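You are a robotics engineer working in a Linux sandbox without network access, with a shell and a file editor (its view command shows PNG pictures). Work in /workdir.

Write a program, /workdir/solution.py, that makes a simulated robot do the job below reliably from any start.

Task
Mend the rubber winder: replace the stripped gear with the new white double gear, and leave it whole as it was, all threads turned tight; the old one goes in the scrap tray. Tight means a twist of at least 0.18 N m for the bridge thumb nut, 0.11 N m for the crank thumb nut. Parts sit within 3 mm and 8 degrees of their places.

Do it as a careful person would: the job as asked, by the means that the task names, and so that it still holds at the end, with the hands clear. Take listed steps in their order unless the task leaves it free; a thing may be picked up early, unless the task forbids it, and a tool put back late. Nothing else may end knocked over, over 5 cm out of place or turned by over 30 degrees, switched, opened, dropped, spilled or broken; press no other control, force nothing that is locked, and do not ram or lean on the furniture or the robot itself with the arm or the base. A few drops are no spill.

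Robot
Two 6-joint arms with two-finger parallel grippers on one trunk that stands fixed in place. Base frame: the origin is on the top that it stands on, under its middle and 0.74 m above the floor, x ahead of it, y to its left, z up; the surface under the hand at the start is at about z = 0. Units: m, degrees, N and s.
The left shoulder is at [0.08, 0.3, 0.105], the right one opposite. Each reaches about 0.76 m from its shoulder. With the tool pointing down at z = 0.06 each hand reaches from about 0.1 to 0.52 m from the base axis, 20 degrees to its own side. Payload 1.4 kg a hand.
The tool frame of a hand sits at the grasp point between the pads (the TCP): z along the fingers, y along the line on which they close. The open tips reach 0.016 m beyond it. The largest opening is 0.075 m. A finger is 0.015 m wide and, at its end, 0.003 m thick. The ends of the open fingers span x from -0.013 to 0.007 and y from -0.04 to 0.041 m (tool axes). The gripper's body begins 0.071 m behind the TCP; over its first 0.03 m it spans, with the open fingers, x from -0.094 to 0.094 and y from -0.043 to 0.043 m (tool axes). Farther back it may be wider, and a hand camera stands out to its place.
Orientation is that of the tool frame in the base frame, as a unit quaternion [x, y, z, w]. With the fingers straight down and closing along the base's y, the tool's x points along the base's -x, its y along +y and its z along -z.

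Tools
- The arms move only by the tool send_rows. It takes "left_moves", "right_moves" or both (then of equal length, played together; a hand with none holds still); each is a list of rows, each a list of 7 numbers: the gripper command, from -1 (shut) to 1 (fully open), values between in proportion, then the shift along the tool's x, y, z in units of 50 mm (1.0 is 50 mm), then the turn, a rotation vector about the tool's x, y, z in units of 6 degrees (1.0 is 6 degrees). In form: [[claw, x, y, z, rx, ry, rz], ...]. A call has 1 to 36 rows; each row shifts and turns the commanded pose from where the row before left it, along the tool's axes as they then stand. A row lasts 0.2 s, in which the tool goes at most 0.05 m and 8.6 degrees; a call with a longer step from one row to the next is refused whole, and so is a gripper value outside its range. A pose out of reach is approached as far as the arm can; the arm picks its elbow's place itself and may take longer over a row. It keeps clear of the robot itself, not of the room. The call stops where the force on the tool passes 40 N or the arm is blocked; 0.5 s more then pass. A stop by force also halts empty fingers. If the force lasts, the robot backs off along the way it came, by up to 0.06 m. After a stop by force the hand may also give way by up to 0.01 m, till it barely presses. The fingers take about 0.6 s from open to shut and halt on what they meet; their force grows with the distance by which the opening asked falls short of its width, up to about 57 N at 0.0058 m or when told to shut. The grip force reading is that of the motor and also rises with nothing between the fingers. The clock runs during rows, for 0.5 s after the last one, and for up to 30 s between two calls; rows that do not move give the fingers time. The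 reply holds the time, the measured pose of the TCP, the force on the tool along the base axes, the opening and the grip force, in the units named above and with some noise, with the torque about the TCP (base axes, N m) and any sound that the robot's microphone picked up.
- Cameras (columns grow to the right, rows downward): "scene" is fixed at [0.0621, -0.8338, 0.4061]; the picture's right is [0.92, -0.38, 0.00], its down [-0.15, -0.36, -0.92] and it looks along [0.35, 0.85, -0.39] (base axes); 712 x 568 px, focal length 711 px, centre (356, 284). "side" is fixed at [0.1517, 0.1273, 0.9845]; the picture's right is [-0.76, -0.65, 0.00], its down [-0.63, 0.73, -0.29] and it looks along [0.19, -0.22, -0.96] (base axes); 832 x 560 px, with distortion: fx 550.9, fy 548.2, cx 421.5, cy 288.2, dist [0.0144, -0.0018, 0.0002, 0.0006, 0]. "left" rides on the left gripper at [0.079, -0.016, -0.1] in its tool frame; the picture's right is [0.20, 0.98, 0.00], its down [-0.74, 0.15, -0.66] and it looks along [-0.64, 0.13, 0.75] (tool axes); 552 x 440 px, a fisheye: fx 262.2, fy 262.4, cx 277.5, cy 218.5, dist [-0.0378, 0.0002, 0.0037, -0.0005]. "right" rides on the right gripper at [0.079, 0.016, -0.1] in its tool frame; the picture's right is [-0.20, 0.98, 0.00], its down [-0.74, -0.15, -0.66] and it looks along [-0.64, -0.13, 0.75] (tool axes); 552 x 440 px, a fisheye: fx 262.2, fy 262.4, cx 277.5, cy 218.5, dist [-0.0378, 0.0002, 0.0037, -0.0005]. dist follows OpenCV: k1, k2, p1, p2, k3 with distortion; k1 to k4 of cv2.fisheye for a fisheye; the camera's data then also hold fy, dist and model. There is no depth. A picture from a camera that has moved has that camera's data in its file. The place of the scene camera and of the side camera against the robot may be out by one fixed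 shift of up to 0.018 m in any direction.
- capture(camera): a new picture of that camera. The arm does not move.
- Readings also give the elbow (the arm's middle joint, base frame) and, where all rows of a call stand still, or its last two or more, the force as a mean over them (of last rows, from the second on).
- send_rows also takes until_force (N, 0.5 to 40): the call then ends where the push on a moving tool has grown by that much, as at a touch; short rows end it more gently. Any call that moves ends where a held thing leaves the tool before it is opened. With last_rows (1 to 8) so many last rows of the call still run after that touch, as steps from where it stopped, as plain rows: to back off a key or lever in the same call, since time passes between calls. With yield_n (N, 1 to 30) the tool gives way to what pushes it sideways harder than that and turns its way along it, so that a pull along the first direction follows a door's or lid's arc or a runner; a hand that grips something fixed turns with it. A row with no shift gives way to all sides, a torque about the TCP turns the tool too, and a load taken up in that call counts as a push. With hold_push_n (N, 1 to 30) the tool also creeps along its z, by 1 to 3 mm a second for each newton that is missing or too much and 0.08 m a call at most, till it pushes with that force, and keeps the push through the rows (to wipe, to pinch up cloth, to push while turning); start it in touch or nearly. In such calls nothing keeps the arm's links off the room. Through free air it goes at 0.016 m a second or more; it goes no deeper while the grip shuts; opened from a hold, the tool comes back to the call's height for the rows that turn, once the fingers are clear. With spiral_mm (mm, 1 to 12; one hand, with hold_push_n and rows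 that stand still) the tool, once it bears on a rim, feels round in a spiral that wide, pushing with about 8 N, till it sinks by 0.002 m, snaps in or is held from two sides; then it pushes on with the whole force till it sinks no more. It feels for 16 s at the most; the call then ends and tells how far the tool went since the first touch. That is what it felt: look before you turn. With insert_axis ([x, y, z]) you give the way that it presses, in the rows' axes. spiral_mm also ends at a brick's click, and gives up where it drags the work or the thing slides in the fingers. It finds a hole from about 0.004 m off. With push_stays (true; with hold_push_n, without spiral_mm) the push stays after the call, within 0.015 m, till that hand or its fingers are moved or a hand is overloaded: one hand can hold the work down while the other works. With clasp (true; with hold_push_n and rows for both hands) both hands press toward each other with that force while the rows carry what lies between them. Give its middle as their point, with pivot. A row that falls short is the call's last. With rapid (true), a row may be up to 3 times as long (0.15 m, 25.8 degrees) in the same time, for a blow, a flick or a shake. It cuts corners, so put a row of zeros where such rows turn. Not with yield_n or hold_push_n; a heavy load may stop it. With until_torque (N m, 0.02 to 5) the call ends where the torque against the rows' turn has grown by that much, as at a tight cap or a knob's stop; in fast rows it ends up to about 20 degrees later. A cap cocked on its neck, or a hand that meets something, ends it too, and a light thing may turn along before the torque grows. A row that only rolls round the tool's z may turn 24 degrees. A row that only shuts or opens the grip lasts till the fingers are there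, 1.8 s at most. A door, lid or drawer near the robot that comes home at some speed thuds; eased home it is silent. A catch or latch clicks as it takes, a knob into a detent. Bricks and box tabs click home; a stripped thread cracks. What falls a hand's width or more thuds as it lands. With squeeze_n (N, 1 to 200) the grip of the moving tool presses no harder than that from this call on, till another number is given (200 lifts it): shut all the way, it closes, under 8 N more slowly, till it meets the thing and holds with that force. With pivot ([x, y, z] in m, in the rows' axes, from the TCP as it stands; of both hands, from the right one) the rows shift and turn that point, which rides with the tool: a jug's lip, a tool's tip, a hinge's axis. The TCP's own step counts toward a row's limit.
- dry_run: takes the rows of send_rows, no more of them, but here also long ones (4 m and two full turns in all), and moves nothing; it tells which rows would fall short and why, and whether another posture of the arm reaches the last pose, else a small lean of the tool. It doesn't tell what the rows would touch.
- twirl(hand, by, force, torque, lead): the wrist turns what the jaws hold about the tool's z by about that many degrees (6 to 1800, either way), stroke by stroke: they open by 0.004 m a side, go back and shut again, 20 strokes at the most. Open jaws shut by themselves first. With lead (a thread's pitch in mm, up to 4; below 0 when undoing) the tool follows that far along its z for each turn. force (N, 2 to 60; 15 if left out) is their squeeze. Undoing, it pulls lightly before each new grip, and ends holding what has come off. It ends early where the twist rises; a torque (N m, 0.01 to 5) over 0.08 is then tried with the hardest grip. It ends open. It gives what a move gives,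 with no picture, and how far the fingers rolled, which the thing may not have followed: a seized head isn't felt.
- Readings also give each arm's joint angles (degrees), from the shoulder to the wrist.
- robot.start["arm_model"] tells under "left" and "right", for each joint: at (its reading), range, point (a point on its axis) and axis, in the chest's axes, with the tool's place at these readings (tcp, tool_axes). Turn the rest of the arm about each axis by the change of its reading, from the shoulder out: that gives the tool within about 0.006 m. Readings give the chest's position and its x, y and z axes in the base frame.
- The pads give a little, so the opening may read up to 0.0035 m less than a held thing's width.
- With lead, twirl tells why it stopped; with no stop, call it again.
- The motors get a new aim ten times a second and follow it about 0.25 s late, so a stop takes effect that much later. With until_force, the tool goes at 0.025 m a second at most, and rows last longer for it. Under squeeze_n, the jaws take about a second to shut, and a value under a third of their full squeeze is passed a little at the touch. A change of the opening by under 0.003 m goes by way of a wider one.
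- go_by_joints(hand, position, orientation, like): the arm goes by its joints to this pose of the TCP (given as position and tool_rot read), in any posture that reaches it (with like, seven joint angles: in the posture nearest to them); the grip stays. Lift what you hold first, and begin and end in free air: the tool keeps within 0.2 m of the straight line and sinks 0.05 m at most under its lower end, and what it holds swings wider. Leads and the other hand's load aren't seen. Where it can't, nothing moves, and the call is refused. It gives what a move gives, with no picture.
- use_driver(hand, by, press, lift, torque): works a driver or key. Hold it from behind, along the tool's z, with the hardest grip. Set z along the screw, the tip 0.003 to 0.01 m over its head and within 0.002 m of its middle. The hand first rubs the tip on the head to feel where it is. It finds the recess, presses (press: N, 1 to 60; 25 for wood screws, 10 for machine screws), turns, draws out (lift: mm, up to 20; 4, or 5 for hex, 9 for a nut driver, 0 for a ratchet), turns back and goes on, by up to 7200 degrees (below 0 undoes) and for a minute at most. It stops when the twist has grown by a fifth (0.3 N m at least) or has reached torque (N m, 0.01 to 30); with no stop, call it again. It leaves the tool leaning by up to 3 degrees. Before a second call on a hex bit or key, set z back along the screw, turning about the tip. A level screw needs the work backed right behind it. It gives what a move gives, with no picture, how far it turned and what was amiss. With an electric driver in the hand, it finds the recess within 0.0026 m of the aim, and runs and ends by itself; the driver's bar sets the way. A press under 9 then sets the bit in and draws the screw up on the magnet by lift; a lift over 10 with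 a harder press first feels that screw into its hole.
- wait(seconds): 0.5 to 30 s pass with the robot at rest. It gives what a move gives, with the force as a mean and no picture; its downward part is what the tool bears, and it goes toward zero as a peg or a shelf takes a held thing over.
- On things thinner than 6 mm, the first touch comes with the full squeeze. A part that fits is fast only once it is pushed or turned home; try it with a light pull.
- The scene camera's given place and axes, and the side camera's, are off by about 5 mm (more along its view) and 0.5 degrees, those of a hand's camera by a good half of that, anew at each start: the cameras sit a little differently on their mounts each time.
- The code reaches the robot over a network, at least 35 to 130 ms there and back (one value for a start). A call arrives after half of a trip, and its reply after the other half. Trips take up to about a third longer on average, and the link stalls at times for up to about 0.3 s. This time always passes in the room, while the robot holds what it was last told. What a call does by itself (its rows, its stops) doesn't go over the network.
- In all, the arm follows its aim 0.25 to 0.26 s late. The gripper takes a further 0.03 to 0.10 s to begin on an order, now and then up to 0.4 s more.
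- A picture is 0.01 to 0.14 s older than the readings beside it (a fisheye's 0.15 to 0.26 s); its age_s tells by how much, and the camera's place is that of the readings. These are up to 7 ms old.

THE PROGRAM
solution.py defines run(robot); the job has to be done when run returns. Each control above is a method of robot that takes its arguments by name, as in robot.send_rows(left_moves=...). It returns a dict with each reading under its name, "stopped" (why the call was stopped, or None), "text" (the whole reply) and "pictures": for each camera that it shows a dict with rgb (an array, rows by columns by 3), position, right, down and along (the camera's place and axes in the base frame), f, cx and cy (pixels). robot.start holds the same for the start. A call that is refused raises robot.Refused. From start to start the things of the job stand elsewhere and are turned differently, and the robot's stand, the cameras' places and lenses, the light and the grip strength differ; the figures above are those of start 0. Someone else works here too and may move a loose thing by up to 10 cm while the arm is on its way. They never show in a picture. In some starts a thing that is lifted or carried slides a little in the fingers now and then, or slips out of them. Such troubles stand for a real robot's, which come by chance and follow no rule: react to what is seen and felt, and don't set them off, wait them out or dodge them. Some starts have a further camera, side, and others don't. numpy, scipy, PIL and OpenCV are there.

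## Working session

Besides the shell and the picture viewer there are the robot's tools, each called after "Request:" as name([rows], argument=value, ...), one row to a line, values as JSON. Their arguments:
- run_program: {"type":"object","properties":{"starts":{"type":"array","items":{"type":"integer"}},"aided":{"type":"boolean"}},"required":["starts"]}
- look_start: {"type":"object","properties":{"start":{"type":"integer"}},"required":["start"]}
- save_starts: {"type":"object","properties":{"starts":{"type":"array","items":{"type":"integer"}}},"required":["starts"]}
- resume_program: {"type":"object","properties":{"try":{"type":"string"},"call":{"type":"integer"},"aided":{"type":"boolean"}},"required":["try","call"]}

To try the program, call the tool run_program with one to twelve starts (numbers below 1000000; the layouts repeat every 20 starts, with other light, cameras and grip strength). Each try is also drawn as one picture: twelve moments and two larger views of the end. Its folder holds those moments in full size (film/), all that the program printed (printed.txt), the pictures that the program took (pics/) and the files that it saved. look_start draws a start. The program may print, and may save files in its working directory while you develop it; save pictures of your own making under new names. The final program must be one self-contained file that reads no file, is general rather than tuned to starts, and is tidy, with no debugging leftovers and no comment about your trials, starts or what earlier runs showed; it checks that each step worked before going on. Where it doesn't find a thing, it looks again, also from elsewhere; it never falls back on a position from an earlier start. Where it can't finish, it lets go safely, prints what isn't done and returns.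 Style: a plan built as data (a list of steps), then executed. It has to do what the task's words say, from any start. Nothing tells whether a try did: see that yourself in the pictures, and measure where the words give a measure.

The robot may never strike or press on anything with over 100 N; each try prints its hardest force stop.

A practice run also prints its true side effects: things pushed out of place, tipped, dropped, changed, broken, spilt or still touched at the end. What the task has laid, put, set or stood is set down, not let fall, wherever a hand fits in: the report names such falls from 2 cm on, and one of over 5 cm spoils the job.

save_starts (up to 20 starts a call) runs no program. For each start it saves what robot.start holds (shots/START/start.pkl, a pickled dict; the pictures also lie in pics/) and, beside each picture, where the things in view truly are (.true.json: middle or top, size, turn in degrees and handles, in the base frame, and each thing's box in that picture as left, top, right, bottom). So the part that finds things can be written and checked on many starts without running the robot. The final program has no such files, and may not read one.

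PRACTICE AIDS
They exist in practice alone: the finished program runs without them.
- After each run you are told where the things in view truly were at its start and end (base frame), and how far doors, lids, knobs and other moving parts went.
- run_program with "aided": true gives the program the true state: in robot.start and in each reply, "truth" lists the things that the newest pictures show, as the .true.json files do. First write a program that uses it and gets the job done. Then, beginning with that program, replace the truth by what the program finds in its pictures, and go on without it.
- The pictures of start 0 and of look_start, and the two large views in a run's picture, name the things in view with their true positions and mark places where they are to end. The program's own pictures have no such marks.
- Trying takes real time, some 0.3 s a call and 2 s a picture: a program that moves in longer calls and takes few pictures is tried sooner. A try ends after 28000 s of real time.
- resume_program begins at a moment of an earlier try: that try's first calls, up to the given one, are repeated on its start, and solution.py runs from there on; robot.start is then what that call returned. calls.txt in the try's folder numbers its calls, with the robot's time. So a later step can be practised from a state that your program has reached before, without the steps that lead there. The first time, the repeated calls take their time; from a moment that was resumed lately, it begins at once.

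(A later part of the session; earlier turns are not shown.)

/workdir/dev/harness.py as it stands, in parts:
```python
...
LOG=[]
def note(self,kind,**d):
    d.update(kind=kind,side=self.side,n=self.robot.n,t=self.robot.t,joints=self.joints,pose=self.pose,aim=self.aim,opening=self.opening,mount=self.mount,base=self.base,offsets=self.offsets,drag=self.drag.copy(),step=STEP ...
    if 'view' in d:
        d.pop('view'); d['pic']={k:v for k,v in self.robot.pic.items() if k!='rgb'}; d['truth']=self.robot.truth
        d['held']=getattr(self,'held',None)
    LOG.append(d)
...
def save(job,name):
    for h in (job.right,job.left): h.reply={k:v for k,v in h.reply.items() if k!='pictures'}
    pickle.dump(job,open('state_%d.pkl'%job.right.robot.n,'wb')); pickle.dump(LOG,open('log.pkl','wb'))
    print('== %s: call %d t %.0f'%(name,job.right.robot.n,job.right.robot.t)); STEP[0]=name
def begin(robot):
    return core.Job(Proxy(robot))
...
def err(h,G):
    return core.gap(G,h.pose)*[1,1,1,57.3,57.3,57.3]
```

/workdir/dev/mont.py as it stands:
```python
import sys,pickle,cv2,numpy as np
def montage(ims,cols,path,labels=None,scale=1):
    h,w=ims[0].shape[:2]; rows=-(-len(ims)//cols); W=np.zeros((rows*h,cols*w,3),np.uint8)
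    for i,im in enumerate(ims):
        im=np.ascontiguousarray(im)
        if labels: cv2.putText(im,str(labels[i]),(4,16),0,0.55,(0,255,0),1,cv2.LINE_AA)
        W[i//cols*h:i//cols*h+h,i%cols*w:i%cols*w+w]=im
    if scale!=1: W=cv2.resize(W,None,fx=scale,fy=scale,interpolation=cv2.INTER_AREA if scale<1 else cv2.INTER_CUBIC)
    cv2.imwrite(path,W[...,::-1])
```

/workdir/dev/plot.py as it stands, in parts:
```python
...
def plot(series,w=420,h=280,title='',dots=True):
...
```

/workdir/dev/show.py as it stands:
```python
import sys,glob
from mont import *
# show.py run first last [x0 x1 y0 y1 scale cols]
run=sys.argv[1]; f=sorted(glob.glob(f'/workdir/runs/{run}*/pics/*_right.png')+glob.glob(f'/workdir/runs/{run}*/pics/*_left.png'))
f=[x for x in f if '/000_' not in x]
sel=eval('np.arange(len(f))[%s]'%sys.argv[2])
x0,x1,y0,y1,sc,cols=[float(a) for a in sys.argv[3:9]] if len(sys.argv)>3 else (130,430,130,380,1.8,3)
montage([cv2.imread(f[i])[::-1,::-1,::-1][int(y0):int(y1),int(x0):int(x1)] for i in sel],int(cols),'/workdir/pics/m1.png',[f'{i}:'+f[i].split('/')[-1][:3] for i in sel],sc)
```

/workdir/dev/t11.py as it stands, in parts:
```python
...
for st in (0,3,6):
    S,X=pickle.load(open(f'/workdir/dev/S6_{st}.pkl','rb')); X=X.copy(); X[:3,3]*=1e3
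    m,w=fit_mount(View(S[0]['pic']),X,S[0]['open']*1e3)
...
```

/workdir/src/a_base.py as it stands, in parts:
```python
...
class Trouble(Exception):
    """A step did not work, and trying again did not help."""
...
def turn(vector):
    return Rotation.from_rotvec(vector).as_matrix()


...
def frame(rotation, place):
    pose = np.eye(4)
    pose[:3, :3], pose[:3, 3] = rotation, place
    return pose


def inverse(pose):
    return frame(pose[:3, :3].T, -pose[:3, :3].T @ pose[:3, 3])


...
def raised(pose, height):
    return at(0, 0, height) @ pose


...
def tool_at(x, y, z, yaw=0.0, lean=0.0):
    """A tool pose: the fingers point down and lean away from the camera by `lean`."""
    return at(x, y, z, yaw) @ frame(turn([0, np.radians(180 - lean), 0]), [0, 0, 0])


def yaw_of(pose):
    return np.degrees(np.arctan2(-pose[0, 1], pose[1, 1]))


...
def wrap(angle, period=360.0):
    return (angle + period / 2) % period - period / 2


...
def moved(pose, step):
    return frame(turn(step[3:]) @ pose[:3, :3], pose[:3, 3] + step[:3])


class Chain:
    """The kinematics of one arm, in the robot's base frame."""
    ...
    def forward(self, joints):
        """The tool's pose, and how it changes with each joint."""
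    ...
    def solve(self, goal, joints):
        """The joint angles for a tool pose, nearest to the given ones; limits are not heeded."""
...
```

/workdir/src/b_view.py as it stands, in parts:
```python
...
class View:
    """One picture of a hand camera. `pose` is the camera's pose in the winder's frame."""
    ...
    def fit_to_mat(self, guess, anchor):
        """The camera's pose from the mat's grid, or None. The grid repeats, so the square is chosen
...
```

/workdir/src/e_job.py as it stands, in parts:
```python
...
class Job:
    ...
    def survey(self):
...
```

```bash
cd /workdir/src; cat > d_hand.py <<'E'
# ---------------------------------------------------------------- hands

class Hand:
    """One arm with its camera. The readings are some degrees off, so the hand learns from each
    picture of the mat where it truly is; and its joints drag, so each is led ahead of its goal."""
    SWING, SHOULDER, ELBOW, PITCH, YAW, ROLL = range(6)
    RUN_UP = np.radians([0.8, 1.2, 1.2, 0.9, 0.9, 0.9])
    SLUGGISH = np.array([0, 0, 0, 0.45, 0.45, 0.45])

    def __init__(self, robot, side):
        self.robot, self.side = robot, side
        self.chain = Chain(robot.start, side)
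        self.take(robot.start)
        self.aim = self.reported
        self.claw = 1.0
        self.mount = inverse(self.reported) @ View(robot.start["pictures"][side]).reported
        self.base = np.eye(4)
        self.offsets = np.zeros(6)
        self.fixes = []
        self.drag = np.radians([0.25, 0.95, 0.7, 0.55, 0.6, 0.6])
        self.sag = np.zeros(6)

    def take(self, reply):
        def reading(name):
            return np.array(reply[f"{self.side}_{name}"])

        self.reply = reply
        self.reported = frame(Rotation.from_quat(reading("tool_rot")).as_matrix(), reading("position") * 1e3)
        self.joints = self.chain.solve(self.reported, np.radians(reading("joint angles"))[Chain.JOINTS])
        self.opening = float(reading("opening")) * 1e3
        self.twist = float(reading("wrist_torque") @ self.reported[:3, 2])

    def pose_at(self, joints):
        return self.base @ self.chain.forward(joints + self.offsets)[0]

    @property
    def pose(self):
        return self.pose_at(self.joints)

    def joints_for(self, goal, near):
        """The readings at which the tool is at `goal`, leaning outward if the wrist bends no farther."""
        goal = inverse(self.base) @ goal
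        for _ in range(12):
            near = self.chain.solve(goal, near + self.offsets) - self.offsets
            excess = near[self.PITCH] - self.chain.high[self.PITCH] + np.radians(1.8)
            if excess < 1e-3:
                break
            axis = self.chain.forward(near + self.offsets)[1][3:, self.PITCH]
            goal = moved(goal, np.r_[0, 0, 0, -0.8 * excess * axis])
        margin = np.radians(1.0)
        if (near < self.chain.low + margin).any() or (near > self.chain.high - margin).any():
            raise Trouble("a place is out of reach")
        return near

    def line(self, start, goal, step=30.0):
        """Joint angles, row by row, along a straight line from the angles `start` to a pose."""
        first = self.pose_at(start)
        way = gap(first, goal)
        count = int(np.ceil(max(np.linalg.norm(way[:3]) / step, np.degrees(np.linalg.norm(way[3:])) / 7, 1)))
        path = [start]
        for k in range(1, count + 1):
            path.append(self.joints_for(moved(first, way * k / count), path[-1]))
        return path[1:]

    def rows_to(self, aims, rapid=False):
        rows, longest = [], np.array([48, np.radians(8.4)]) * (3 if rapid else 1)
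        for aim in aims:
            way = gap(self.aim, aim)
            count = max(1, int(np.ceil((np.linalg.norm(way.reshape(2, 3), axis=1) / longest).max())))
            for _ in range(count):
                step = np.r_[way[:3] @ self.aim[:3, :3] / 50, np.degrees(way[3:] @ self.aim[:3, :3]) / 6] / count
                rows.append([self.claw, *step])
                self.aim = moved(self.aim, way / count)
        return rows

    def rows_along(self, path, rapid=False):
        """Rows that follow joint angles, each joint led by its drag and the wrist by its sluggishness."""
        aims, trailing = [], self.joints
        self.sense = np.zeros(6)
        for joints, coming in zip(path, path[1:] + path[-1:]):
            joints = joints + self.SLUGGISH * (coming - joints)
            under_way = np.abs(joints - trailing) > np.radians(0.08)
            self.sense = np.where(under_way, np.sign(joints - trailing), self.sense)
            trailing = np.where(under_way, joints, trailing)
            aims.append(self.chain.forward(joints + self.sag + self.sense * self.drag)[0])
        return self.rows_to(aims + aims[-1:], rapid)

    def jaw_rows(self, opening):
        self.claw = float(np.clip(opening / 37.5 - 1, -1, 1))
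        return [[self.claw, 0, 0, 0, 0, 0, 0]]

    def send(self, rows, **options):
        rows = [[float(number) for number in row] for row in rows]
        for first in range(0, len(rows), 36):
            self.take(self.robot.send_rows(**{f"{self.side}_moves": rows[first:first + 36]}, **options))
            self.note("send")
            if self.reply["stopped"]:
                self.aim = self.reported
                raise Trouble(f"the {self.side} arm was stopped: {self.reply['stopped']}")

    def drive(self, path, learn=False):
        """Follows joint angles; in free air, what the joints fall short by is kept for the next time."""
        self.send(self.rows_along(path))
        self.note("drive", path=path, learn=learn, sense=self.sense, sag=self.sag.copy())
        if learn:
            short = np.clip(path[-1] - self.joints, -0.015, 0.015) * (self.sense != 0)
            self.sag = np.clip(self.sag + 0.7 * short, -0.025, 0.025)

    def go(self, *goals, step=30.0):
        path = [self.joints]
        for goal in goals:
            path += self.line(path[-1], goal, step)
        self.drive(path[1:])

    def run_up(self, joints, which):
        """A short run that ends at `joints`: a joint that sticks cannot make a tiny step."""
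        return [joints - self.RUN_UP * which * share for share in (1, 1, 0.6, 0.25, 0)]

    def lifted(self, joints, height):
        """The joint angles with the shoulder alone turned to lift the tool by `height`."""
        rate = self.chain.forward(joints + self.offsets)[1][2, self.SHOULDER]
        return joints + np.eye(6)[self.SHOULDER] * height / rate

    def hover(self, goal, height, *via):
        """Goes by the poses `via` to where lowering the shoulder by `height` leads to `goal`."""
        path = [self.joints]
        for pose in via:
            path += self.line(path[-1], pose)
        last = self.run_up(self.lifted(self.joints_for(goal, path[-1]), height), 1)
        self.drive(path[1:] + self.line(path[-1], self.pose_at(last[0])) + last[1:], learn=True)

    def solve_partly(self, goal, point, joints, free):
        """Turns only the joints `free` to bring a point in tool axes to its place at `goal`: with the
        shoulder alone to its height; with the wrist too, to the place itself and to the goal's heading."""
        wanted = [2] if len(free) == 1 else [0, 1, 2, 5]
        goal, joints = inverse(self.base) @ goal @ at(*point), joints.copy()
        for _ in range(4):
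            pose, slope = self.chain.forward(joints + self.offsets)
            slope[:3] += np.cross(slope[3:].T, pose[:3, :3] @ point).T
            joints[free] += np.linalg.solve(slope[np.ix_(wanted, free)], gap(pose @ at(*point), goal)[wanted])
        return joints

    def line_up(self, goal, point, height, slack, heading_slack=1.5):
        """One round of bringing the hand to where the shoulder alone lowers `point` (in tool axes) to
        its place at `goal`. True if it was there already, within `slack` and `heading_slack`."""
        end = self.joints_for(goal, self.joints)
        off = np.abs(self.lifted(end, height) - self.joints) > np.radians([0.45, 0.7, 0.6, 99, 99, 99])
        if not off.any():
            miss = gap(self.pose_at(self.solve_partly(goal, point, self.joints, [self.SHOULDER])) @ at(*point),
                       goal @ at(*point))
            self.note("miss", miss=miss)
            if np.linalg.norm(miss[:2]) < slack and np.degrees(abs(miss[5])) < heading_slack:
                return True
        end[:3] = np.where(off, end, self.joints)[:3]
        end = self.solve_partly(goal, point, end, [self.SHOULDER, self.PITCH, self.YAW, self.ROLL])
        end[self.PITCH] = min(end[self.PITCH], self.chain.high[self.PITCH] - np.radians(0.8))
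        end = self.lifted(end, height)
        off[3:] = (np.abs(end - self.joints) > np.radians([0.05, 0.07, min(0.25, heading_slack / 2)] * 2))[3:]
        self.drive(self.run_up(np.where(off, end, self.joints), off), learn=True)
        return False

    def lower(self, goal, point, beyond=0.0):
        """Lowers the shoulder alone, so that friction keeps the other joints lined up."""
        end = self.solve_partly(raised(goal, -beyond), point, self.joints, [self.SHOULDER])
        count = int(np.clip(np.degrees(np.abs(end - self.joints).max()) / 0.5, 3, 10))
        self.drive([self.joints + (end - self.joints) * k / count for k in range(1, count + 1)], learn=not beyond)

    def grip(self, opening=None, squeeze=None):
        """Eases the arm where it stands and sets the jaws; with no opening, they shut."""
        rows = self.rows_along([self.joints])[:-1] + self.jaw_rows(opening or 0.0) * 2
        self.send(rows, **({"squeeze_n": squeeze} if squeeze else {}))

    def swing_rows(self, place, start, end, speed=80.0):
        """Rows that turn the upright tool about its z, from one yaw to another, as it moves to `place`."""
        first, count = self.pose[:3, 3], int(np.ceil(abs(end - start) / (0.2 * speed))) + 1
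        shares = np.arange(1, count + 1) / count
        path = [self.joints]
        for share in shares - np.sin(2 * np.pi * shares) / (4 * np.pi):
            goal = tool_at(*first + (place - first) * min(1.0, 3 * share), start + (end - start) * share)
            path.append(self.joints_for(goal, path[-1]))
        return self.rows_along(path[1:], rapid=True)

    def picture(self):
        view = View(self.robot.capture(camera=self.side)["pictures"][self.side])
        view.pose = self.pose @ self.mount
        return view

    def look(self):
        """Takes a picture and learns from the mat in it where the hand is."""
        view = self.picture()
        pose = view.fit_to_mat(view.pose, inverse(self.mount)[:3, 3])
        self.note("look", view=view, fit=pose)
        view.placed = pose is not None
        if view.placed:
            view.pose = pose
            self.fixes.append((self.joints, pose))
            self.calibrate()
        return view

    def calibrate(self):
        """Fits the arm's base and joint offsets to all pictures, then the offsets to the newest."""
        tools = [(joints, pose @ inverse(self.mount)) for joints, pose in self.fixes[-60:]]
        scale = np.array([1, 1, 1, 200, 200, 200.0])
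        for _ in range(2):
            slopes, misses = [], []
            for joints, tool in tools:
                pose, slope = self.chain.forward(joints + self.offsets)
                slopes.append(np.hstack([np.eye(6)[:, :3], slope]) * scale[:, None])
                misses.append(gap(pose, inverse(self.base) @ tool) * scale)
            slopes.append(np.eye(9)[3:] * 30)
            misses.append(-self.offsets * 30)
            step = np.linalg.lstsq(np.vstack(slopes), np.concatenate(misses), rcond=None)[0]
            self.base, self.offsets = self.base @ at(*step[:3]), self.offsets + step[3:]
        joints, tool = tools[-1]
        self.offsets = self.chain.solve(inverse(self.base) @ tool, joints + self.offsets) - joints

    def note(self, *args, **data):
        pass


E
cd ../dev; python3 - <<'E'
s=open('harness.py').read()
s=s.replace("    if 'view' in d:","    r=self.reply; d['F']=r.get(self.side+'_wrist_force'); d['Tq']=r.get(self.side+'_wrist_torque'); d['gf']=r.get(self.side+'_grip_force'); d['reported']=self.reported\n    if 'view' in d:")
open('harness.py','w').write(s)
E
cat > /workdir/dev/explore.py <<'E'
from harness import *
from core import *
def tr(h,name):
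    return [((np.array(t['centre'])*1e3+h.w0).round().tolist(),t['yaw'],t['tilt']) for t in h.robot.truth or [] if t['name']==name]
def origin(job,robot):
    c=[t['centre'] for t in robot.start['truth'] if t['name']=='winder frame'][0]
    job.right.w0=job.left.w0=-np.array([c[0],c[1],0])*1e3
def tips(x,y,z,yaw=0,lean=0): return tool_at(x,y,z,yaw,lean)@at(0,0,-TIP)
def with_z(G,z): return raised(G,z-G[2,3])
PT=np.array([0,0,TIP])
def aim(h,G,height,slack,point=PT,hs=1.5):
    out=[]
    for i in range(8):
        h.look(); n=len(LOG); ok=h.line_up(G,point,height,slack,hs)
        out.append(([np.round(np.r_[e['miss'][:2],e['miss'][5]*57],1).tolist() for e in LOG[n:] if e['kind']=='miss']+['-'])[0])
        if ok: break
    print('  aim',*out)
def travel(h,G,height,z=170):
    h.hover(G,height,with_z(h.pose,max(z,h.pose[2,3])),with_z(G,z))
def reach(h,G,w,height,z=170):
    h.claw=w/37.5-1; travel(h,G,height,z); aim(h,G,height,0.8); h.lower(G,PT); print(' reach',err(h,G))
def lift(h,up,name):
    p=h.pose; h.drive(h.line(h.joints,raised(p,up),5)); h.look(); print(' lifted',err(h,raised(p,up)),tr(h,name),round(h.opening,1))
def put(h,G,w,name,z=170,up=25):
    travel(h,G,14,z); aim(h,G,14,3); print(' over',tr(h,name)); h.lower(G,PT,3); print(' put',err(h,G),h.reply['right_wrist_force']); h.grip(w); h.look(); h.drive(h.line(h.joints,raised(G,up),5)); h.look(); print(' left',tr(h,name))
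def insert(h,part,g,entry,seat,name,z=170,hs=1.5):
    """part: pose of the part at z=0; g tool in part; entry, seat: heights of its bottom"""
    point=inverse(g)[:3,3]; G=raised(part,entry)@g
    travel(h,G,9,z)
    for k in range(3):
        aim(h,G,9,0.4,point,hs); print(' over',tr(h,name))
        h.lower(G,point,6); e=gap(G@at(*point),h.pose@at(*point)); h.look(); print(' probe',e*[1,1,1,57,57,57],h.reply['right_wrist_force'],tr(h,name))
        if e[2]<-3.5: break
        h.hover(G,9,raised(h.pose,8))
    else: raise Trouble('no entry')
    S=raised(part,seat)@g; h.drive(h.line(h.joints,raised(S,-3),4)); h.look(); print(' seated',err(h,S),h.reply['right_wrist_force'],tr(h,name))
def strokes(h,x,y,z,width,a,b,n,name,rise=0,force=2.5):
    for i in range(n):
        P=np.array([x,y,z+TIP+rise]); t=h.robot.t
        h.send(h.jaw_rows(width+11)+h.swing_rows(P,wrap(yaw_of(h.pose)),a),rapid=True)
        e0=err(h,tool_at(*P,a))
        if i%3==0: h.look()
        e1=err(h,tool_at(*P,a))
        rise+=(b-a)/360; P=np.array([x,y,z+TIP+rise])
        h.send(h.jaw_rows(width-(5 if rise<0.7 and b>a else force))+h.swing_rows(P,a,b),rapid=True)
        print(' s',i,'%.1f %.1fs'%(rise,h.robot.t-t),e0[:3],e1[:5],'->',err(h,tool_at(*P,b)),'tw %.2f op %.1f'%(h.twist,h.opening),h.reply['right_grip_force'],tr(h,name) if i%3==0 else '')
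    return rise
def unscrew(h,x,y,z,width,lo,hi,name,turns):
    reach(h,tips(x,y,z,lo),width+12,14)
    rise=strokes(h,x,y,z,width,lo,hi,int(turns*360/(hi-lo)),name)
    for k in range(6):
        h.grip(width-4); p=h.pose; h.drive(h.line(h.joints,raised(p,8),4)); up=h.pose[2,3]-p[2,3]; print('  pull',round(rise,1),gap(p,h.pose)*[1,1,1,57,57,57],h.reply['right_wrist_force'])
        if up>4: break
        h.grip(width-4); rise=strokes(h,x,y,z,width,lo,hi,1,name,rise)
    h.grip(width-5); lift(h,16,name)
E
cat > /workdir/solution.py <<'E'
import sys; sys.path.insert(0,'/workdir/dev')
from explore import *
def run(robot):
    job=begin(robot); origin(job,robot); job.survey(); save(job,'surveyed'); h=job.right
    unscrew(h,0,-30,120,22,-85,120,'crank thumb nut',4.7); save(job,'nut off')
    put(h,tips(70,-150,9+4),34,'crank thumb nut'); save(job,'crank nut parked')
    g=tips(0,1,11,90,15)
    reach(h,at(0,-30,89)@g,32,22); h.look(); h.grip(14); g=inverse(at(0,-30,89))@h.pose; h.look(); print(h.opening); lift(h,50,'crank'); save(job,'crank off')
    insert(h,at(-30,170,0),g,21,9,'crank',z=180); h.grip(32); lift(h,35,'crank'); save(job,'crank parked')
E
```

```text
(no output)
```

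Request:
run_program(starts=[0], aided=true)

```text
start 0: the program ran to its end; ended at 197 s after 109 calls; force stops 0; side effects: none; picture: runs/011_start0/film.png
truly, at the start (base frame, m): pinion middle [0.355, -0.12, 0.068], turned -90.0 degrees; white double gear middle [0.273, -0.405, 0.019], turned 171.0 degrees; drive gear middle [0.355, -0.2, 0.082], turned -90.0 degrees; gear bridge middle [0.355, -0.171, 0.086], turned -90.0 degrees; crank middle [0.355, -0.174, 0.115], turned -90.0 degrees; bridge thumb nut middle [0.355, -0.094, 0.096], turned -90.0 degrees; bridge thumb nut middle [0.355, -0.248, 0.096], turned -90.0 degrees; crank thumb nut middle [0.355, -0.2, 0.123], turned -90.0 degrees; stripped gear middle [0.355, -0.16, 0.063], turned -90.0 degrees; scrap tray top [0.325, 0.16, 0.013], turned -90.0 degrees; winder frame middle [0.355, -0.17, 0.071], turned -90.0 degrees; winder board middle [0.395, -0.17, 0.014], turned -90.0 degrees; scrap tray middle [0.325, 0.16, 0.022], turned -90.0 degrees; winder leaflet middle [0.685, -0.17, 0.133], turned -90.0 degrees; ring weight middle [0.335, -0.71, 0.01], turned -90.0 degrees; ring weight middle [0.27, -0.71, 0.01], turned -90.0 degrees
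truly, at the end (base frame, m): pinion middle [0.355, -0.12, 0.068], turned -90.0 degrees; white double gear middle [0.273, -0.405, 0.019], turned 171.0 degrees; drive gear middle [0.355, -0.2, 0.082], turned -91.0 degrees; gear bridge middle [0.355, -0.171, 0.086], turned -90.0 degrees; crank middle [0.326, 0.026, 0.035], turned -91.0 degrees; bridge thumb nut middle [0.355, -0.094, 0.096], turned -90.0 degrees; bridge thumb nut middle [0.355, -0.248, 0.096], turned -90.0 degrees; crank thumb nut middle [0.423, -0.319, 0.016], turned -122.0 degrees; stripped gear middle [0.355, -0.16, 0.063], turned -90.0 degrees; scrap tray top [0.325, 0.16, 0.013], turned -90.0 degrees; scrap tray middle [0.325, 0.16, 0.022], turned -90.0 degrees; winder frame middle [0.355, -0.17, 0.071], turned -90.0 degrees; winder board middle [0.395, -0.17, 0.014], turned -90.0 degrees; winder leaflet middle [0.685, -0.17, 0.133], turned -90.0 degrees
 [ 0.64  0.27 -1.25] [-0.1   1.59 -0.87 -0.15 -0.05] -> [ 0.37  0.79 -0.8   0.36  0.1  -0.38] tw 0.01 op 20.8 14.8 [([0.0, -30.0, 125.0], 7.0, 0)]
 s 4 2.8 8.0s [-0.17 -0.47 -1.29] [-0.17 -0.47 -1.29 -0.3  -0.22] -> [-0.73  2.32 -1.23  0.77  0.13 -0.37] tw 0.01 op 21.3 16.2 
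 s 5 3.4 8.0s [-0.58 -0.28 -1.18] [-0.58 -0.28 -1.18 -0.22 -0.14] -> [-0.23  1.8  -1.11  0.66  0.18 -0.11] tw 0.06 op 20.9 15.4 
 s 6 4.0 8.3s [ 0.51 -1.12 -0.54] [ 0.26 -1.05 -0.63 -0.09 -0.15] -> [-0.74  2.75 -1.    0.77  0.37 -0.21] tw 0.05 op 20.8 10.4 [([0.0, -30.0, 127.0], -103.0, 0)]
 s 7 4.6 8.3s [-1.06 -0.08 -0.91] [-1.06 -0.08 -0.91 -0.32 -0.08] -> [-0.34  1.53 -1.01  0.59  0.07  0.04] tw 0.04 op 20.8 15.0 
  pull 4.6 [-0.43 -0.    0.11 -0.55  1.1   0.1 ] [-2.3, -2.3, -4.8]
 s 0 5.1 8.6s [ 0.93  0.43 -0.81] [ 0.89  0.51 -1.05 -0.19 -0.27] -> [-0.25  1.61 -1.59  0.43  0.49 -0.23] tw 0.04 op 20.8 14.9 [([0.0, -30.0, 128.0], -52.0, 0)]
  pull 5.1 [-0.52 -0.32  0.37 -0.41  0.89  0.  ] [-3.0, -2.5, -5.4]
 s 0 5.7 8.6s [-0.   -0.94 -0.36] [-0.05 -1.03 -0.2  -0.26 -0.29] -> [-0.81  2.55 -0.27  1.13  0.16  0.1 ] tw 0.09 op 20.7 15.1 [([0.0, -30.0, 129.0], 153.0, 0)]
  pull 5.7 [-0.3  -0.52 -0.04 -0.41  0.89 -0.09] [-3.3, -1.3, -4.0]
 s 0 6.3 8.6s [ 0.95 -0.71 -1.69] [ 1.18 -0.59 -1.47 -0.27 -0.28] -> [-0.4   2.42 -1.84  0.73  0.41 -0.12] tw 0.04 op 21.3 15.2 [([0.0, -30.0, 129.0], -2.0, 0)]
  pull 6.3 [-0.96 -0.84  5.9  -0.24  0.27 -0.  ] [-2.5, -0.6, -1.9]
 lifted [-0.73 -1.04 -2.67 -0.04 -1.98 -0.5 ] [([-1.0, -31.0, 148.0], -2.0, 1)] 20.6
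== nut off: call 62 t 132
  aim - [0.1, -1.1, 0.1]
 over [([71.0, -149.0, 30.0], -122.0, 2)]
 put [-0.18  0.61 -1.08  0.28  0.27 -0.21] [-1.8, 0.0, 0.5]
 left [([68.0, -149.0, 16.0], -122.0, 0)]
== crank nut parked: call 71 t 147
  aim [0.4, 2.6, 0.1] [-1.9, -0.2, 0.1] [-0.8, -0.5, -0.0] [0.3, 0.6, -0.0]
 reach [ 0.43 -0.52  2.36  0.02 -0.66  0.06]
18.599999999999998
 lifted [  1.31   0.2  -13.95  -0.58   1.98   0.01] [([2.0, -3.0, 145.0], -91.0, 5)] 18.5
== crank off: call 85 t 168
  aim - - [0.8, 1.7, -0.4] [-1.5, -1.3, -0.0] [-1.5, -1.1, -0.0] [1.9, 0.5, -0.1] [0.1, -0.8, -0.1] [-0.7, -1.1, -0.1]
 over [([-28.0, 196.0, 50.0], -92.0, 3)]
 probe [-0.63 -0.   -5.18  0.07  0.76  0.07] [-1.1, -1.4, 0.9] [([-29.0, 196.0, 36.0], -92.0, 4)]
 seated [ 0.39 -0.52  3.4   0.36  0.29 -0.39] [2.1, 0.8, 7.2] [([-29.0, 196.0, 35.0], -92.0, 1)]
 lifted [ 0.25  0.61 -5.04 -0.75  0.33  0.13] [([-29.0, 196.0, 35.0], -91.0, 0)] 32.4
== crank parked: call 109 t 197
```

```bash
cd /workdir/dev; cat > lg.py <<'E'
import sys
from harness import *
from core import *
L=pickle.load(open(glob.glob('/workdir/runs/%s*/log.pkl'%sys.argv[1])[0],'rb')); a,b=int(sys.argv[2]),int(sys.argv[3])
s=pickle.load(open('/workdir/shots/0/start.pkl','rb')); ch={k:Chain(s,k) for k in('left','right')}
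last=None
for e in L:
    if not a<=e['n']<=b: continue
    if e['kind']=='look':
        print(e['n'],'look',e['pose'][:3,3],'corr',None if e['fit'] is None else gap(e['pose'],e['fit']@inverse(e['mount']))*[1,1,1,57.3,57.3,57.3])
    elif e['kind']=='send':
        lag=np.degrees(ch[e['side']].solve(e['aim'],e['joints'])-e['joints'])
        print(e['n'],'  q',np.degrees(e['joints']),'lag',lag,'F',e['F'],'T',e['Tq'],round(e['opening'],1))
    elif e['kind']=='drive': print('      short',np.degrees(e['path'][-1]-e['joints']),'sense',e['sense'].astype(int),'sag',np.degrees(e['sag']))
    elif e['kind']=='miss': print('      miss',e['miss'][:2])
E
python3 lg.py 011 72 109; python3 show.py 011 '-17:-8' 150 410 130 350 1.25 5
```

```text
72   q [ 17.47   6.08  95.09  73.83  76.15 -72.34] lag [0.21 0.62 0.61 0.18 0.51 0.29] F [0.1, -0.6, 2.4] T [-0.02, 0.01, 0.01] 32.4
      short [-0.03 -0.27  0.2  -0.33 -0.02 -0.04] sense [1 1 1 1 1 1] sag [-0.01 -0.06 -0.29 -0.04 -0.07 -0.27]
73 look [ -1.89 -33.45 136.13] corr [-0.02 -2.36  0.46 -0.61 -0.61 -0.15]
      miss [0.44 2.59]
74   q [ 17.35   6.03  95.12  73.16  75.5  -72.5 ] lag [ 0.08 -0.2  -0.19  0.7   0.45 -0.14] F [1.1, 0.5, -0.8] T [0.03, 0.01, 0.01] 32.4
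      short [ 0.11  0.05 -0.04  0.42 -0.07  0.16] sense [0 0 0 1 1 0] sag [-0.03 -0.25 -0.15 -0.27 -0.08 -0.3 ]
75 look [  0.38 -33.72 136.97] corr [-0.13  0.51 -0.13 -0.03  0.05 -0.04]
      miss [-1.85 -0.2 ]
76   q [ 17.35   6.09  95.04  73.42  75.51 -72.38] lag [-0.02 -0.31 -0.07  0.72  0.34 -0.42] F [-1.3, 0.6, -0.8] T [0.01, 0.0, -0.01] 32.4
      short [ 0.01 -0.06  0.08  0.15 -0.13 -0.12] sense [0 0 0 1 1 0] sag [-0.03 -0.25 -0.15  0.02 -0.13 -0.3 ]
77 look [ -0.54 -33.52 136.78] corr [-0.21  0.57 -0.    0.17 -0.02  0.21]
      miss [-0.79 -0.49]
78   q [ 17.36   6.01  95.08  73.79  75.67 -72.49] lag [-0.05 -0.16 -0.19  0.5   0.29 -0.19] F [-1.2, -0.3, -2.2] T [0.04, -0.01, 0.0] 32.4
      short [-0.02  0.08 -0.04 -0.17 -0.09  0.11] sense [0 0 0 1 1 0] sag [-0.03 -0.25 -0.15  0.13 -0.22 -0.3 ]
79 look [ -2.24 -33.86 136.9 ] corr [ 0.4  -0.07 -0.21 -0.01  0.   -0.12]
      miss [0.35 0.55]
80   q [ 17.31   9.87  94.89  73.8   75.64 -72.6 ] lag [ 0.03  0.98  0.04 -0.01 -0.25 -0.18] F [-0.2, -1.0, 1.5] T [-0.02, 0.04, -0.02] 32.4
      short [ 0.06  0.28  0.19 -0.01  0.03  0.11] sense [0 1 0 0 0 0] sag [-0.03 -0.25 -0.15  0.01 -0.29 -0.3 ]
81 look [  0.43 -33.48 117.14] corr [-0.22  0.1   0.32 -0.11 -0.02  0.07]
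82   q [ 17.22   9.77  95.01  73.68  75.59 -72.51] lag [ 0.06  0.05 -0.27  0.12 -0.23 -0.39] F [-0.1, 0.1, 0.0] T [-0.05, 0.03, -0.01] 18.6
83 look [  0.22 -33.7  117.48] corr [-0.12  0.24 -0.11 -0.09  0.08  0.17]
84   q [ 17.21  12.51  83.44  84.66  75.52 -72.62] lag [-0.02 -0.81 -1.91  1.19 -0.22 -0.18] F [-0.3, -0.5, -2.3] T [-0.02, -0.08, -0.01] 18.5
      short [ 0.01 -1.7  -1.06  0.63  0.06  0.12] sense [ 0  1 -1  1  0  0] sag [-0.03 -0.05 -0.15  0.01 -0.29 -0.3 ]
85 look [  0.71 -33.15 153.68] corr [ 0.7  -0.11 -0.26  0.   -0.05 -0.1 ]
86   q [ 46.56  26.34  87.34  57.94  80.04 -42.79] lag [ 0.34  1.24 -0.37  0.32  0.23  0.46] F [-2.2, -1.9, 1.5] T [0.06, 0.0, 0.02] 18.5
      short [ 0.12  0.35 -0.92 -0.23 -0.08  0.15] sense [1 1 1 1 1 1] sag [-0.03 -0.05 -0.15  0.01 -0.29 -0.3 ]
87 look [-31.64 162.54  56.41] corr [ 0.97 -2.9  -2.78 -0.72  0.03 -0.26]
88   q [ 46.34  26.44  85.33  57.75  78.79 -42.96] lag [ 0.28  0.09  0.87  0.28  0.28 -0.02] F [0.5, 0.0, 0.2] T [0.0, -0.04, 0.01] 18.5
      short [ 0.22 -0.1   0.92 -0.11  0.02  0.17] sense [0 0 1 1 1 0] sag [ 0.06  0.19 -0.75 -0.16 -0.34 -0.19]
89 look [-24.77 168.82  62.47] corr [-1.1   0.9  -0.06 -0.03 -0.07  0.12]
90   q [ 46.21  26.28  86.62  57.69  78.73 -43.19] lag [ 0.19  0.35  0.09 -0.17 -0.27  0.04] F [1.7, 0.9, 1.1] T [-0.01, 0.0, -0.03] 18.5
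      short [ 0.13  0.16 -0.46  0.06  0.06  0.23] sense [0 0 1 0 0 0] sag [ 0.06  0.19 -0.15 -0.24 -0.33 -0.19]
91 look [-29.23 164.86  57.37] corr [-0.41  0.36 -0.26 -0.17  0.03  0.21]
      miss [0.82 1.74]
92   q [ 46.24  26.34  86.57  56.83  78.79 -42.76] lag [ 0.02  0.13 -0.43  0.73  0.11  0.39] F [-0.3, -0.5, -0.2] T [0.04, 0.0, 0.02] 18.5
      short [-0.03 -0.05  0.05  0.42 -0.16 -0.02] sense [0 0 0 1 1 1] sag [ 0.06  0.19 -0.47 -0.24 -0.33 -0.19]
93 look [-27.38 168.05  57.29] corr [-0.11 -0.1   0.12  0.08  0.06  0.05]
      miss [-1.54 -1.27]
94   q [ 46.29  26.39  86.5   56.96  78.67 -42.87] lag [ 0.01  0.13 -0.41  0.9  -0.32 -0.09] F [-0.6, 1.3, -1.0] T [0.01, -0.01, -0.01] 18.5
      short [-0.05 -0.06  0.07  0.29  0.12  0.12] sense [0 0 0 1 0 0] sag [ 0.06  0.19 -0.47  0.05 -0.44 -0.21]
95 look [-28.09 168.25  57.28] corr [ 0.57 -0.44  0.09 -0.01 -0.11 -0.19]
      miss [-1.49 -1.13]
96   q [ 46.2   26.46  86.43  57.78  78.29 -42.93] lag [ 0.15  0.12 -0.4   0.37  0.45 -0.15] F [-1.5, -1.2, -1.2] T [0.01, -0.03, -0.01] 18.5
      short [ 0.09 -0.07  0.07 -0.44  0.29  0.06] sense [0 0 0 1 1 0] sag [ 0.06  0.19 -0.47  0.26 -0.44 -0.21]
97 look [-29.99 165.79  56.97] corr [-0.54  0.47  0.1   0.03 -0.02  0.05]
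      miss [1.88 0.55]
98   q [ 46.2   26.49  86.35  57.36  78.54 -42.82] lag [ 0.05  0.16 -0.4   0.57  0.41 -0.32] F [-0.5, -1.4, 0.3] T [-0.02, 0.0, -0.01] 18.5
      short [-0.01 -0.03  0.08  0.06  0.05 -0.12] sense [0 0 0 1 1 0] sag [ 0.06  0.19 -0.47 -0.05 -0.24 -0.21]
99 look [-28.64 167.37  57.39] corr [-0.26  0.12 -0.09  0.13  0.09  0.13]
      miss [ 0.1  -0.81]
100   q [ 46.25  26.41  86.48  57.1   78.65 -42.92] lag [ 0.01  0.27 -0.6   0.92  0.47 -0.1 ] F [-0.4, 0.3, -0.5] T [-0.01, 0.01, -0.01] 18.5
      short [-0.05  0.08 -0.12  0.37  0.07  0.11] sense [0 0 0 1 1 0] sag [ 0.06  0.19 -0.47 -0.   -0.2  -0.21]
101 look [-28.42 167.9   57.35] corr [ 0.23 -0.11 -0.01 -0.04  0.08 -0.15]
      miss [-0.7  -1.12]
102   q [ 46.28  26.49  86.33  57.74  78.99 -42.9 ] lag [ 0.03  0.11 -0.33  0.43  0.19 -0.23] F [-2.0, -1.0, -1.1] T [0.0, -0.03, 0.04] 18.5
      short [-0.03 -0.08  0.14 -0.38 -0.26 -0.02] sense [0 0 0 1 1 0] sag [ 0.06  0.19 -0.47  0.26 -0.15 -0.21]
103   q [ 46.37  28.37  86.42  57.27  78.85 -42.86] lag [-0.04  1.3  -0.55  0.47 -0.19 -0.25] F [-1.1, -1.4, 0.9] T [0.07, 0.01, 0.04] 18.5
      short [-0.09  0.16 -0.08  0.48  0.14 -0.04] sense [0 1 0 0 0 0] sag [ 0.06  0.19 -0.47 -0.01 -0.33 -0.21]
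104 look [-30.03 166.27  44.3 ] corr [ 0.72 -0.59 -0.01 -0.07 -0.03  0.01]
105   q [ 46.63  27.99  87.83  55.58  79.15 -42.31] lag [ 0.37  0.61  1.07 -1.71  0.57  0.14] F [2.1, 0.8, 7.2] T [-0.02, 0.1, 0.0] 18.5
      short [ 0.07  0.42  0.84 -1.16  0.3  -0.25] sense [ 1  0  1 -1  1  1] sag [ 0.06  0.19 -0.47 -0.01 -0.33 -0.21]
106 look [-30.28 166.59  40.83] corr [ 0.89 -0.8   0.05  0.07  0.08 -0.14]
107   q [ 46.49  27.91  87.93  55.35  78.91 -42.42] lag [ 0.2   0.27 -0.58  0.23 -0.09 -0.1 ] F [-0.6, 0.1, 0.7] T [-0.03, 0.03, -0.03] 32.4
108   q [ 46.23  27.61  81.29  63.03  78.86 -42.66] lag [ 0.31 -1.7  -0.74  0.31 -0.28  0.04] F [0.3, 1.0, -1.4] T [0.01, -0.05, -0.02] 32.4
      short [ 0.26 -0.94  0.43 -0.24  0.05  0.25] sense [ 0 -1 -1  1  0  0] sag [ 0.06  0.19 -0.47 -0.01 -0.33 -0.21]
109 look [-26.93 165.12  71.62] corr [-1.49  1.44 -0.64 -0.24 -0.15  0.15]
```

View /workdir/pics/m1.png

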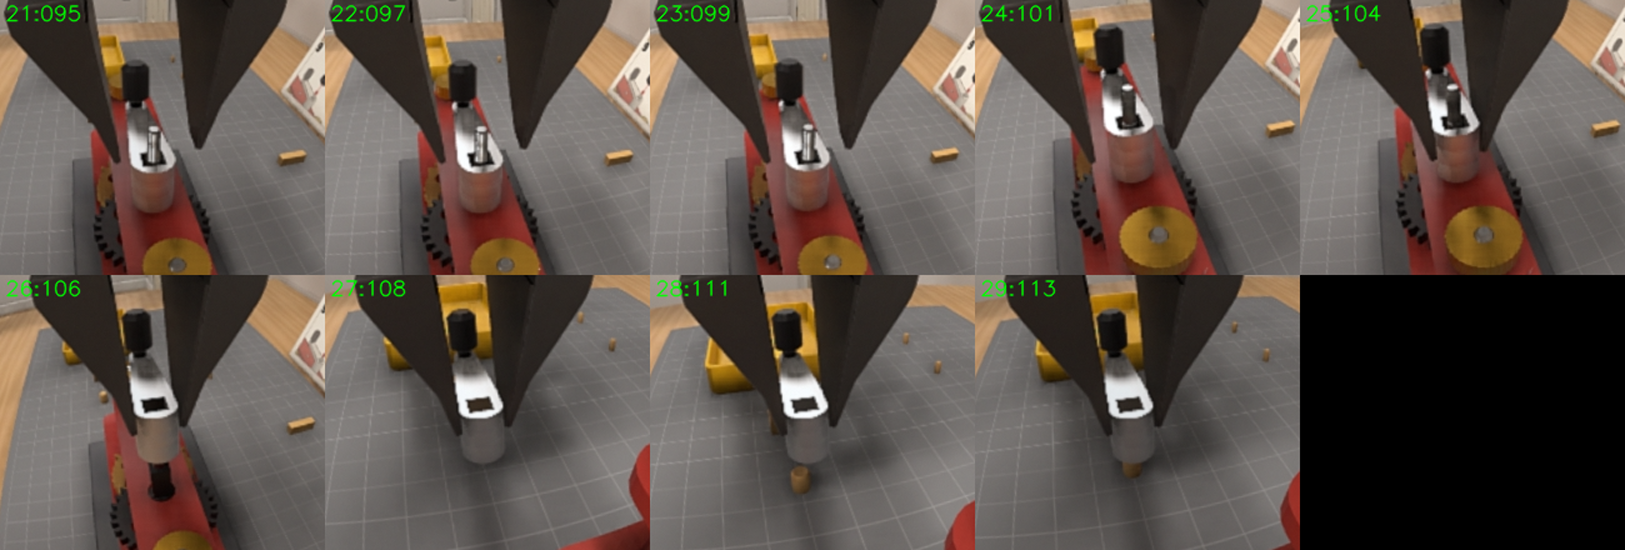

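```bash
cat > /workdir/solution.py <<'E'
import sys; sys.path.insert(0,'/workdir/dev')
from explore import *
def run(robot):
    job=begin(robot); h=job.right
    x,y=h.pose[:2,3]
    h.go(tool_at(x,y,170),tool_at(330,-430,150),tool_at(330,-430,110))
    q0=h.joints.copy(); out=[]
    sg=np.array([1,1,-1,-1,1,1])
    def to(a,tag,pre=[]):
        q=q0+np.radians(a)*sg; h.send(h.rows_to([h.chain.forward(q0+np.radians(b)*sg)[0] for b in pre+[a]*2])); out.append((tag,q,h.joints,h.reply['right_wrist_force'],h.reply['right_wrist_torque']))
    for k,(a,b) in enumerate(((-4,4),(4,-4),(-3.3,4),(3.5,-4))):
        for v in np.arange(a,b,0.2*np.sign(b-a)): to(v,k)
    for v in np.arange(-2,2,0.13): to(v,4,[v-3,v-3,v-2,v-1])
    for v in np.arange(-2,2,0.13): to(v,5,[v-5,v-5,v-5,v-2.5])
    pickle.dump((q0,out),open('sweep.pkl','wb'))
E
```

```text
(no output)
```

Request:
run_program(starts=[0])

```text
start 0: the program ran to its end; ended at 268 s after 218 calls; force stops 0; side effects: none; picture: runs/012_start0/film.png
truly, at the start (base frame, m): pinion middle [0.355, -0.12, 0.068], turned -90.0 degrees; white double gear middle [0.273, -0.405, 0.019], turned 171.0 degrees; drive gear middle [0.355, -0.2, 0.082], turned -90.0 degrees; gear bridge middle [0.355, -0.171, 0.086], turned -90.0 degrees; crank middle [0.355, -0.174, 0.115], turned -90.0 degrees; bridge thumb nut middle [0.355, -0.094, 0.096], turned -90.0 degrees; bridge thumb nut middle [0.355, -0.248, 0.096], turned -90.0 degrees; crank thumb nut middle [0.355, -0.2, 0.123], turned -90.0 degrees; stripped gear middle [0.355, -0.16, 0.063], turned -90.0 degrees; scrap tray top [0.325, 0.16, 0.013], turned -90.0 degrees; winder frame middle [0.355, -0.17, 0.071], turned -90.0 degrees; winder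 board middle [0.395, -0.17, 0.014], turned -90.0 degrees; scrap tray middle [0.325, 0.16, 0.022], turned -90.0 degrees; winder leaflet middle [0.685, -0.17, 0.133], turned -90.0 degrees; ring weight middle [0.335, -0.71, 0.01], turned -90.0 degrees; ring weight middle [0.27, -0.71, 0.01], turned -90.0 degrees
truly, at the end (base frame, m): white double gear middle [0.273, -0.405, 0.019], turned 171.0 degrees; drive gear middle [0.355, -0.2, 0.082], turned -90.0 degrees; gear bridge middle [0.355, -0.171, 0.086], turned -90.0 degrees; crank middle [0.355, -0.174, 0.115], turned -90.0 degrees; bridge thumb nut middle [0.355, -0.094, 0.096], turned -90.0 degrees; bridge thumb nut middle [0.355, -0.248, 0.096], turned -90.0 degrees; crank thumb nut middle [0.355, -0.2, 0.123], turned -90.0 degrees; stripped gear middle [0.355, -0.16, 0.063], turned -90.0 degrees; scrap tray top [0.325, 0.16, 0.013], turned -90.0 degrees; scrap tray middle [0.325, 0.16, 0.022], turned -90.0 degrees; winder frame middle [0.355, -0.17, 0.071], turned -90.0 degrees; winder board middle [0.395, -0.17, 0.014], turned -90.0 degrees; ring weight middle [0.335, -0.71, 0.01], turned -90.0 degrees; ring weight middle [0.27, -0.71, 0.01], turned -90.0 degrees; bare wing panel middle [0.139, -0.695, 0.014], turned 90.0 degrees; ring weight middle [0.335, -0.775, 0.01], turned -90.0 degrees
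```

```bash
cd /workdir/dev; cat > t12.py <<'E'
import pickle,numpy as np
from plot import *
from mont import *
q0,out=pickle.load(open('/workdir/runs/012_start0/sweep.pkl','rb'))
tag=np.array([o[0] for o in out]); A=np.degrees([o[1] for o in out]); Q=np.degrees([o[2] for o in out])
ims=[plot([(Q[tag==k,j],(A-Q)[tag==k,j]) for k in range(4)]+[(Q[tag==k,j],(A-Q)[tag==k,j],0) for k in (4,5)],540,400,'lag vs pos j%d'%j) for j in range(6)]
montage([i[...,::-1] for i in ims],3,'/workdir/pics/m1.png')
E
python3 t12.py
```

```text
(no output)
```

View /workdir/pics/m1.png

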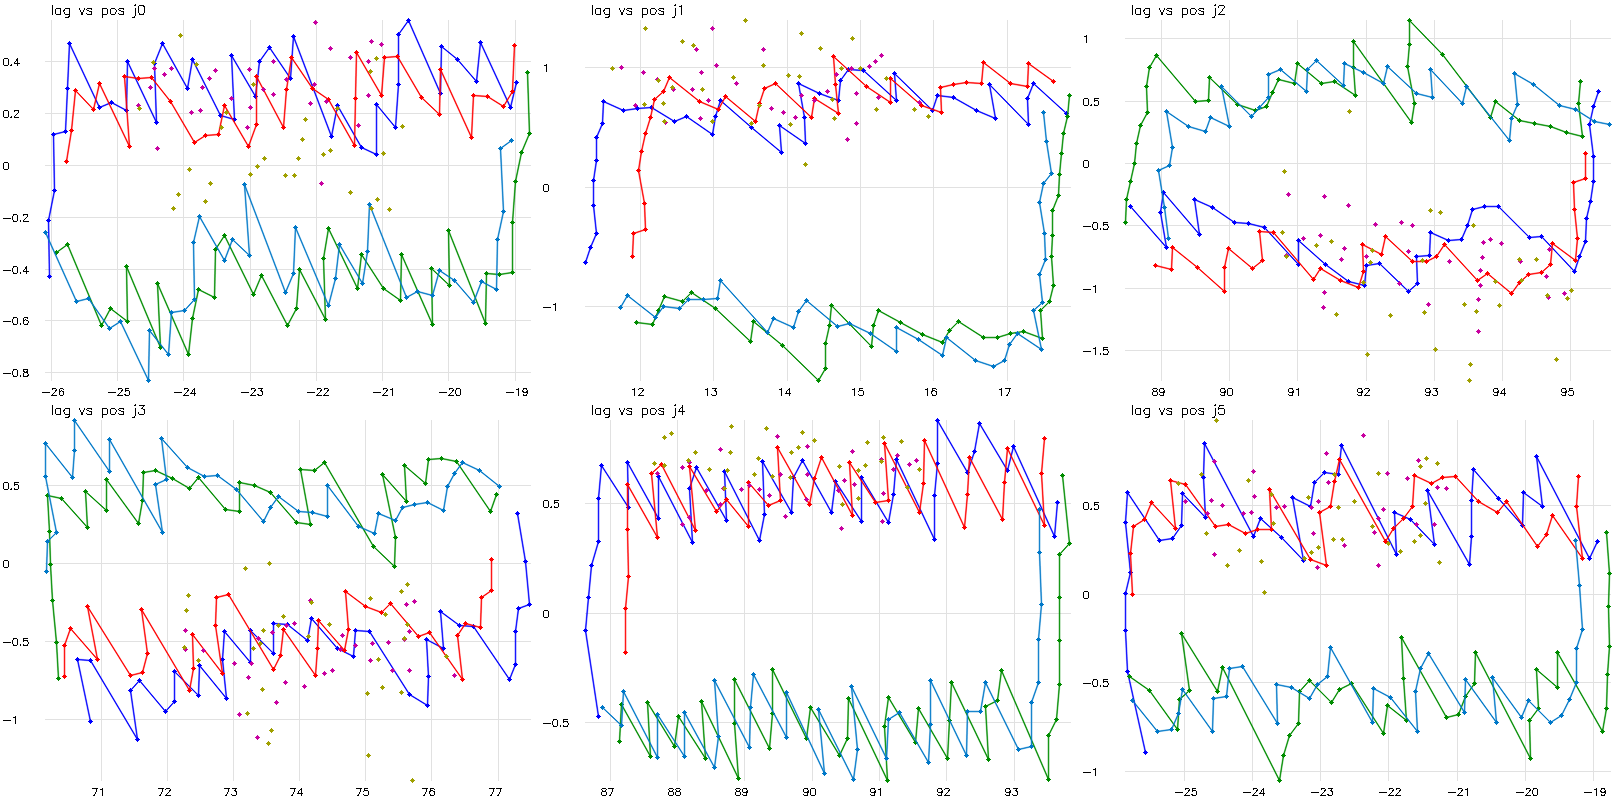

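```bash
cd /workdir/dev; cat > t13.py <<'E'
from harness import *
from core import *
from plot import plot
from mont import montage
q0,out=pickle.load(open('/workdir/runs/012_start0/sweep.pkl','rb'))
ch=Chain(pickle.load(open('/workdir/shots/0/start.pkl','rb')),'right')
tag=np.array([o[0] for o in out]); A=np.array([o[1] for o in out]); Q=np.array([o[2] for o in out])
E=np.array([gap(ch.forward(a)[0],ch.forward(q)[0]) for a,q in zip(A,Q)]); az=q0[0]
E[:,:3]=E[:,:3]@turn(UP*az); E[:,3:]=np.degrees(E[:,3:]@turn(UP*az))
F=np.array([o[3] for o in out])@turn(UP*az); Tq=np.array([o[4] for o in out])@turn(UP*az)
for k in range(6):
    m=np.nonzero(tag==k)[0][12 if k<4 else 0:]
    print(k,E[m].mean(0),'sd',E[m].std(0),'F',F[m].mean(0),F[m].std(0),'T',Tq[m].mean(0),Tq[m].std(0))
    if k>=4: print(np.corrcoef((A-Q)[m].T)[1:4,1:4])
i=np.arange(len(E))
ims=[plot([(i,E[:,j])],800,260,'xyzabc'[j]) for j in range(6)]
montage([i[...,::-1] for i in ims],2,'/workdir/pics/m1.png')
E
python3 t13.py
```

```text
0 [-5.44 -0.47  1.36  0.57  0.61  0.17] sd [0.7  0.58 0.95 0.14 0.16 0.13] F [-2.87 -0.48 -0.83] [0.69 0.46 0.6 ] T [0.02 0.03 0.02] [0.02 0.02 0.02]
1 [ 4.53  1.25 -3.7  -0.53  0.15 -0.11] sd [0.56 0.55 0.55 0.14 0.15 0.15] F [3.11 0.32 0.71] [0.61 0.6  0.47] T [-0.02 -0.02 -0.02] [0.02 0.02 0.02]
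2 [-5.61 -0.22  1.18  0.56  0.53  0.22] sd [0.68 0.57 0.54 0.12 0.18 0.11] F [-2.65 -0.5  -0.82] [0.64 0.56 0.37] T [0.01 0.02 0.02] [0.02 0.02 0.02]
3 [ 4.42  0.98 -3.52 -0.53  0.15 -0.12] sd [0.8  0.7  0.86 0.14 0.12 0.17] F [3.02 0.36 0.49] [0.44 0.49 0.42] T [-0.02 -0.02 -0.02] [0.02 0.02 0.02]
4 [-5.8  -0.16  1.45  0.6   0.51  0.2 ] sd [0.7  0.68 0.82 0.11 0.13 0.1 ] F [-3.02 -0.53 -0.94] [0.56 0.54 0.53] T [0.01 0.02 0.02] [0.02 0.02 0.02]
[[ 1.   -0.72  0.32]
 [-0.72  1.   -0.81]
 [ 0.32 -0.81  1.  ]]
5 [-6.29  1.3   0.96  0.7   0.61  0.34] sd [1.28 1.13 1.46 0.1  0.11 0.12] F [-3.03 -0.37 -0.97] [0.56 0.42 0.39] T [0.02 0.03 0.02] [0.02 0.02 0.02]
[[ 1.   -0.69  0.14]
 [-0.69  1.   -0.78]
 [ 0.14 -0.78  1.  ]]
```

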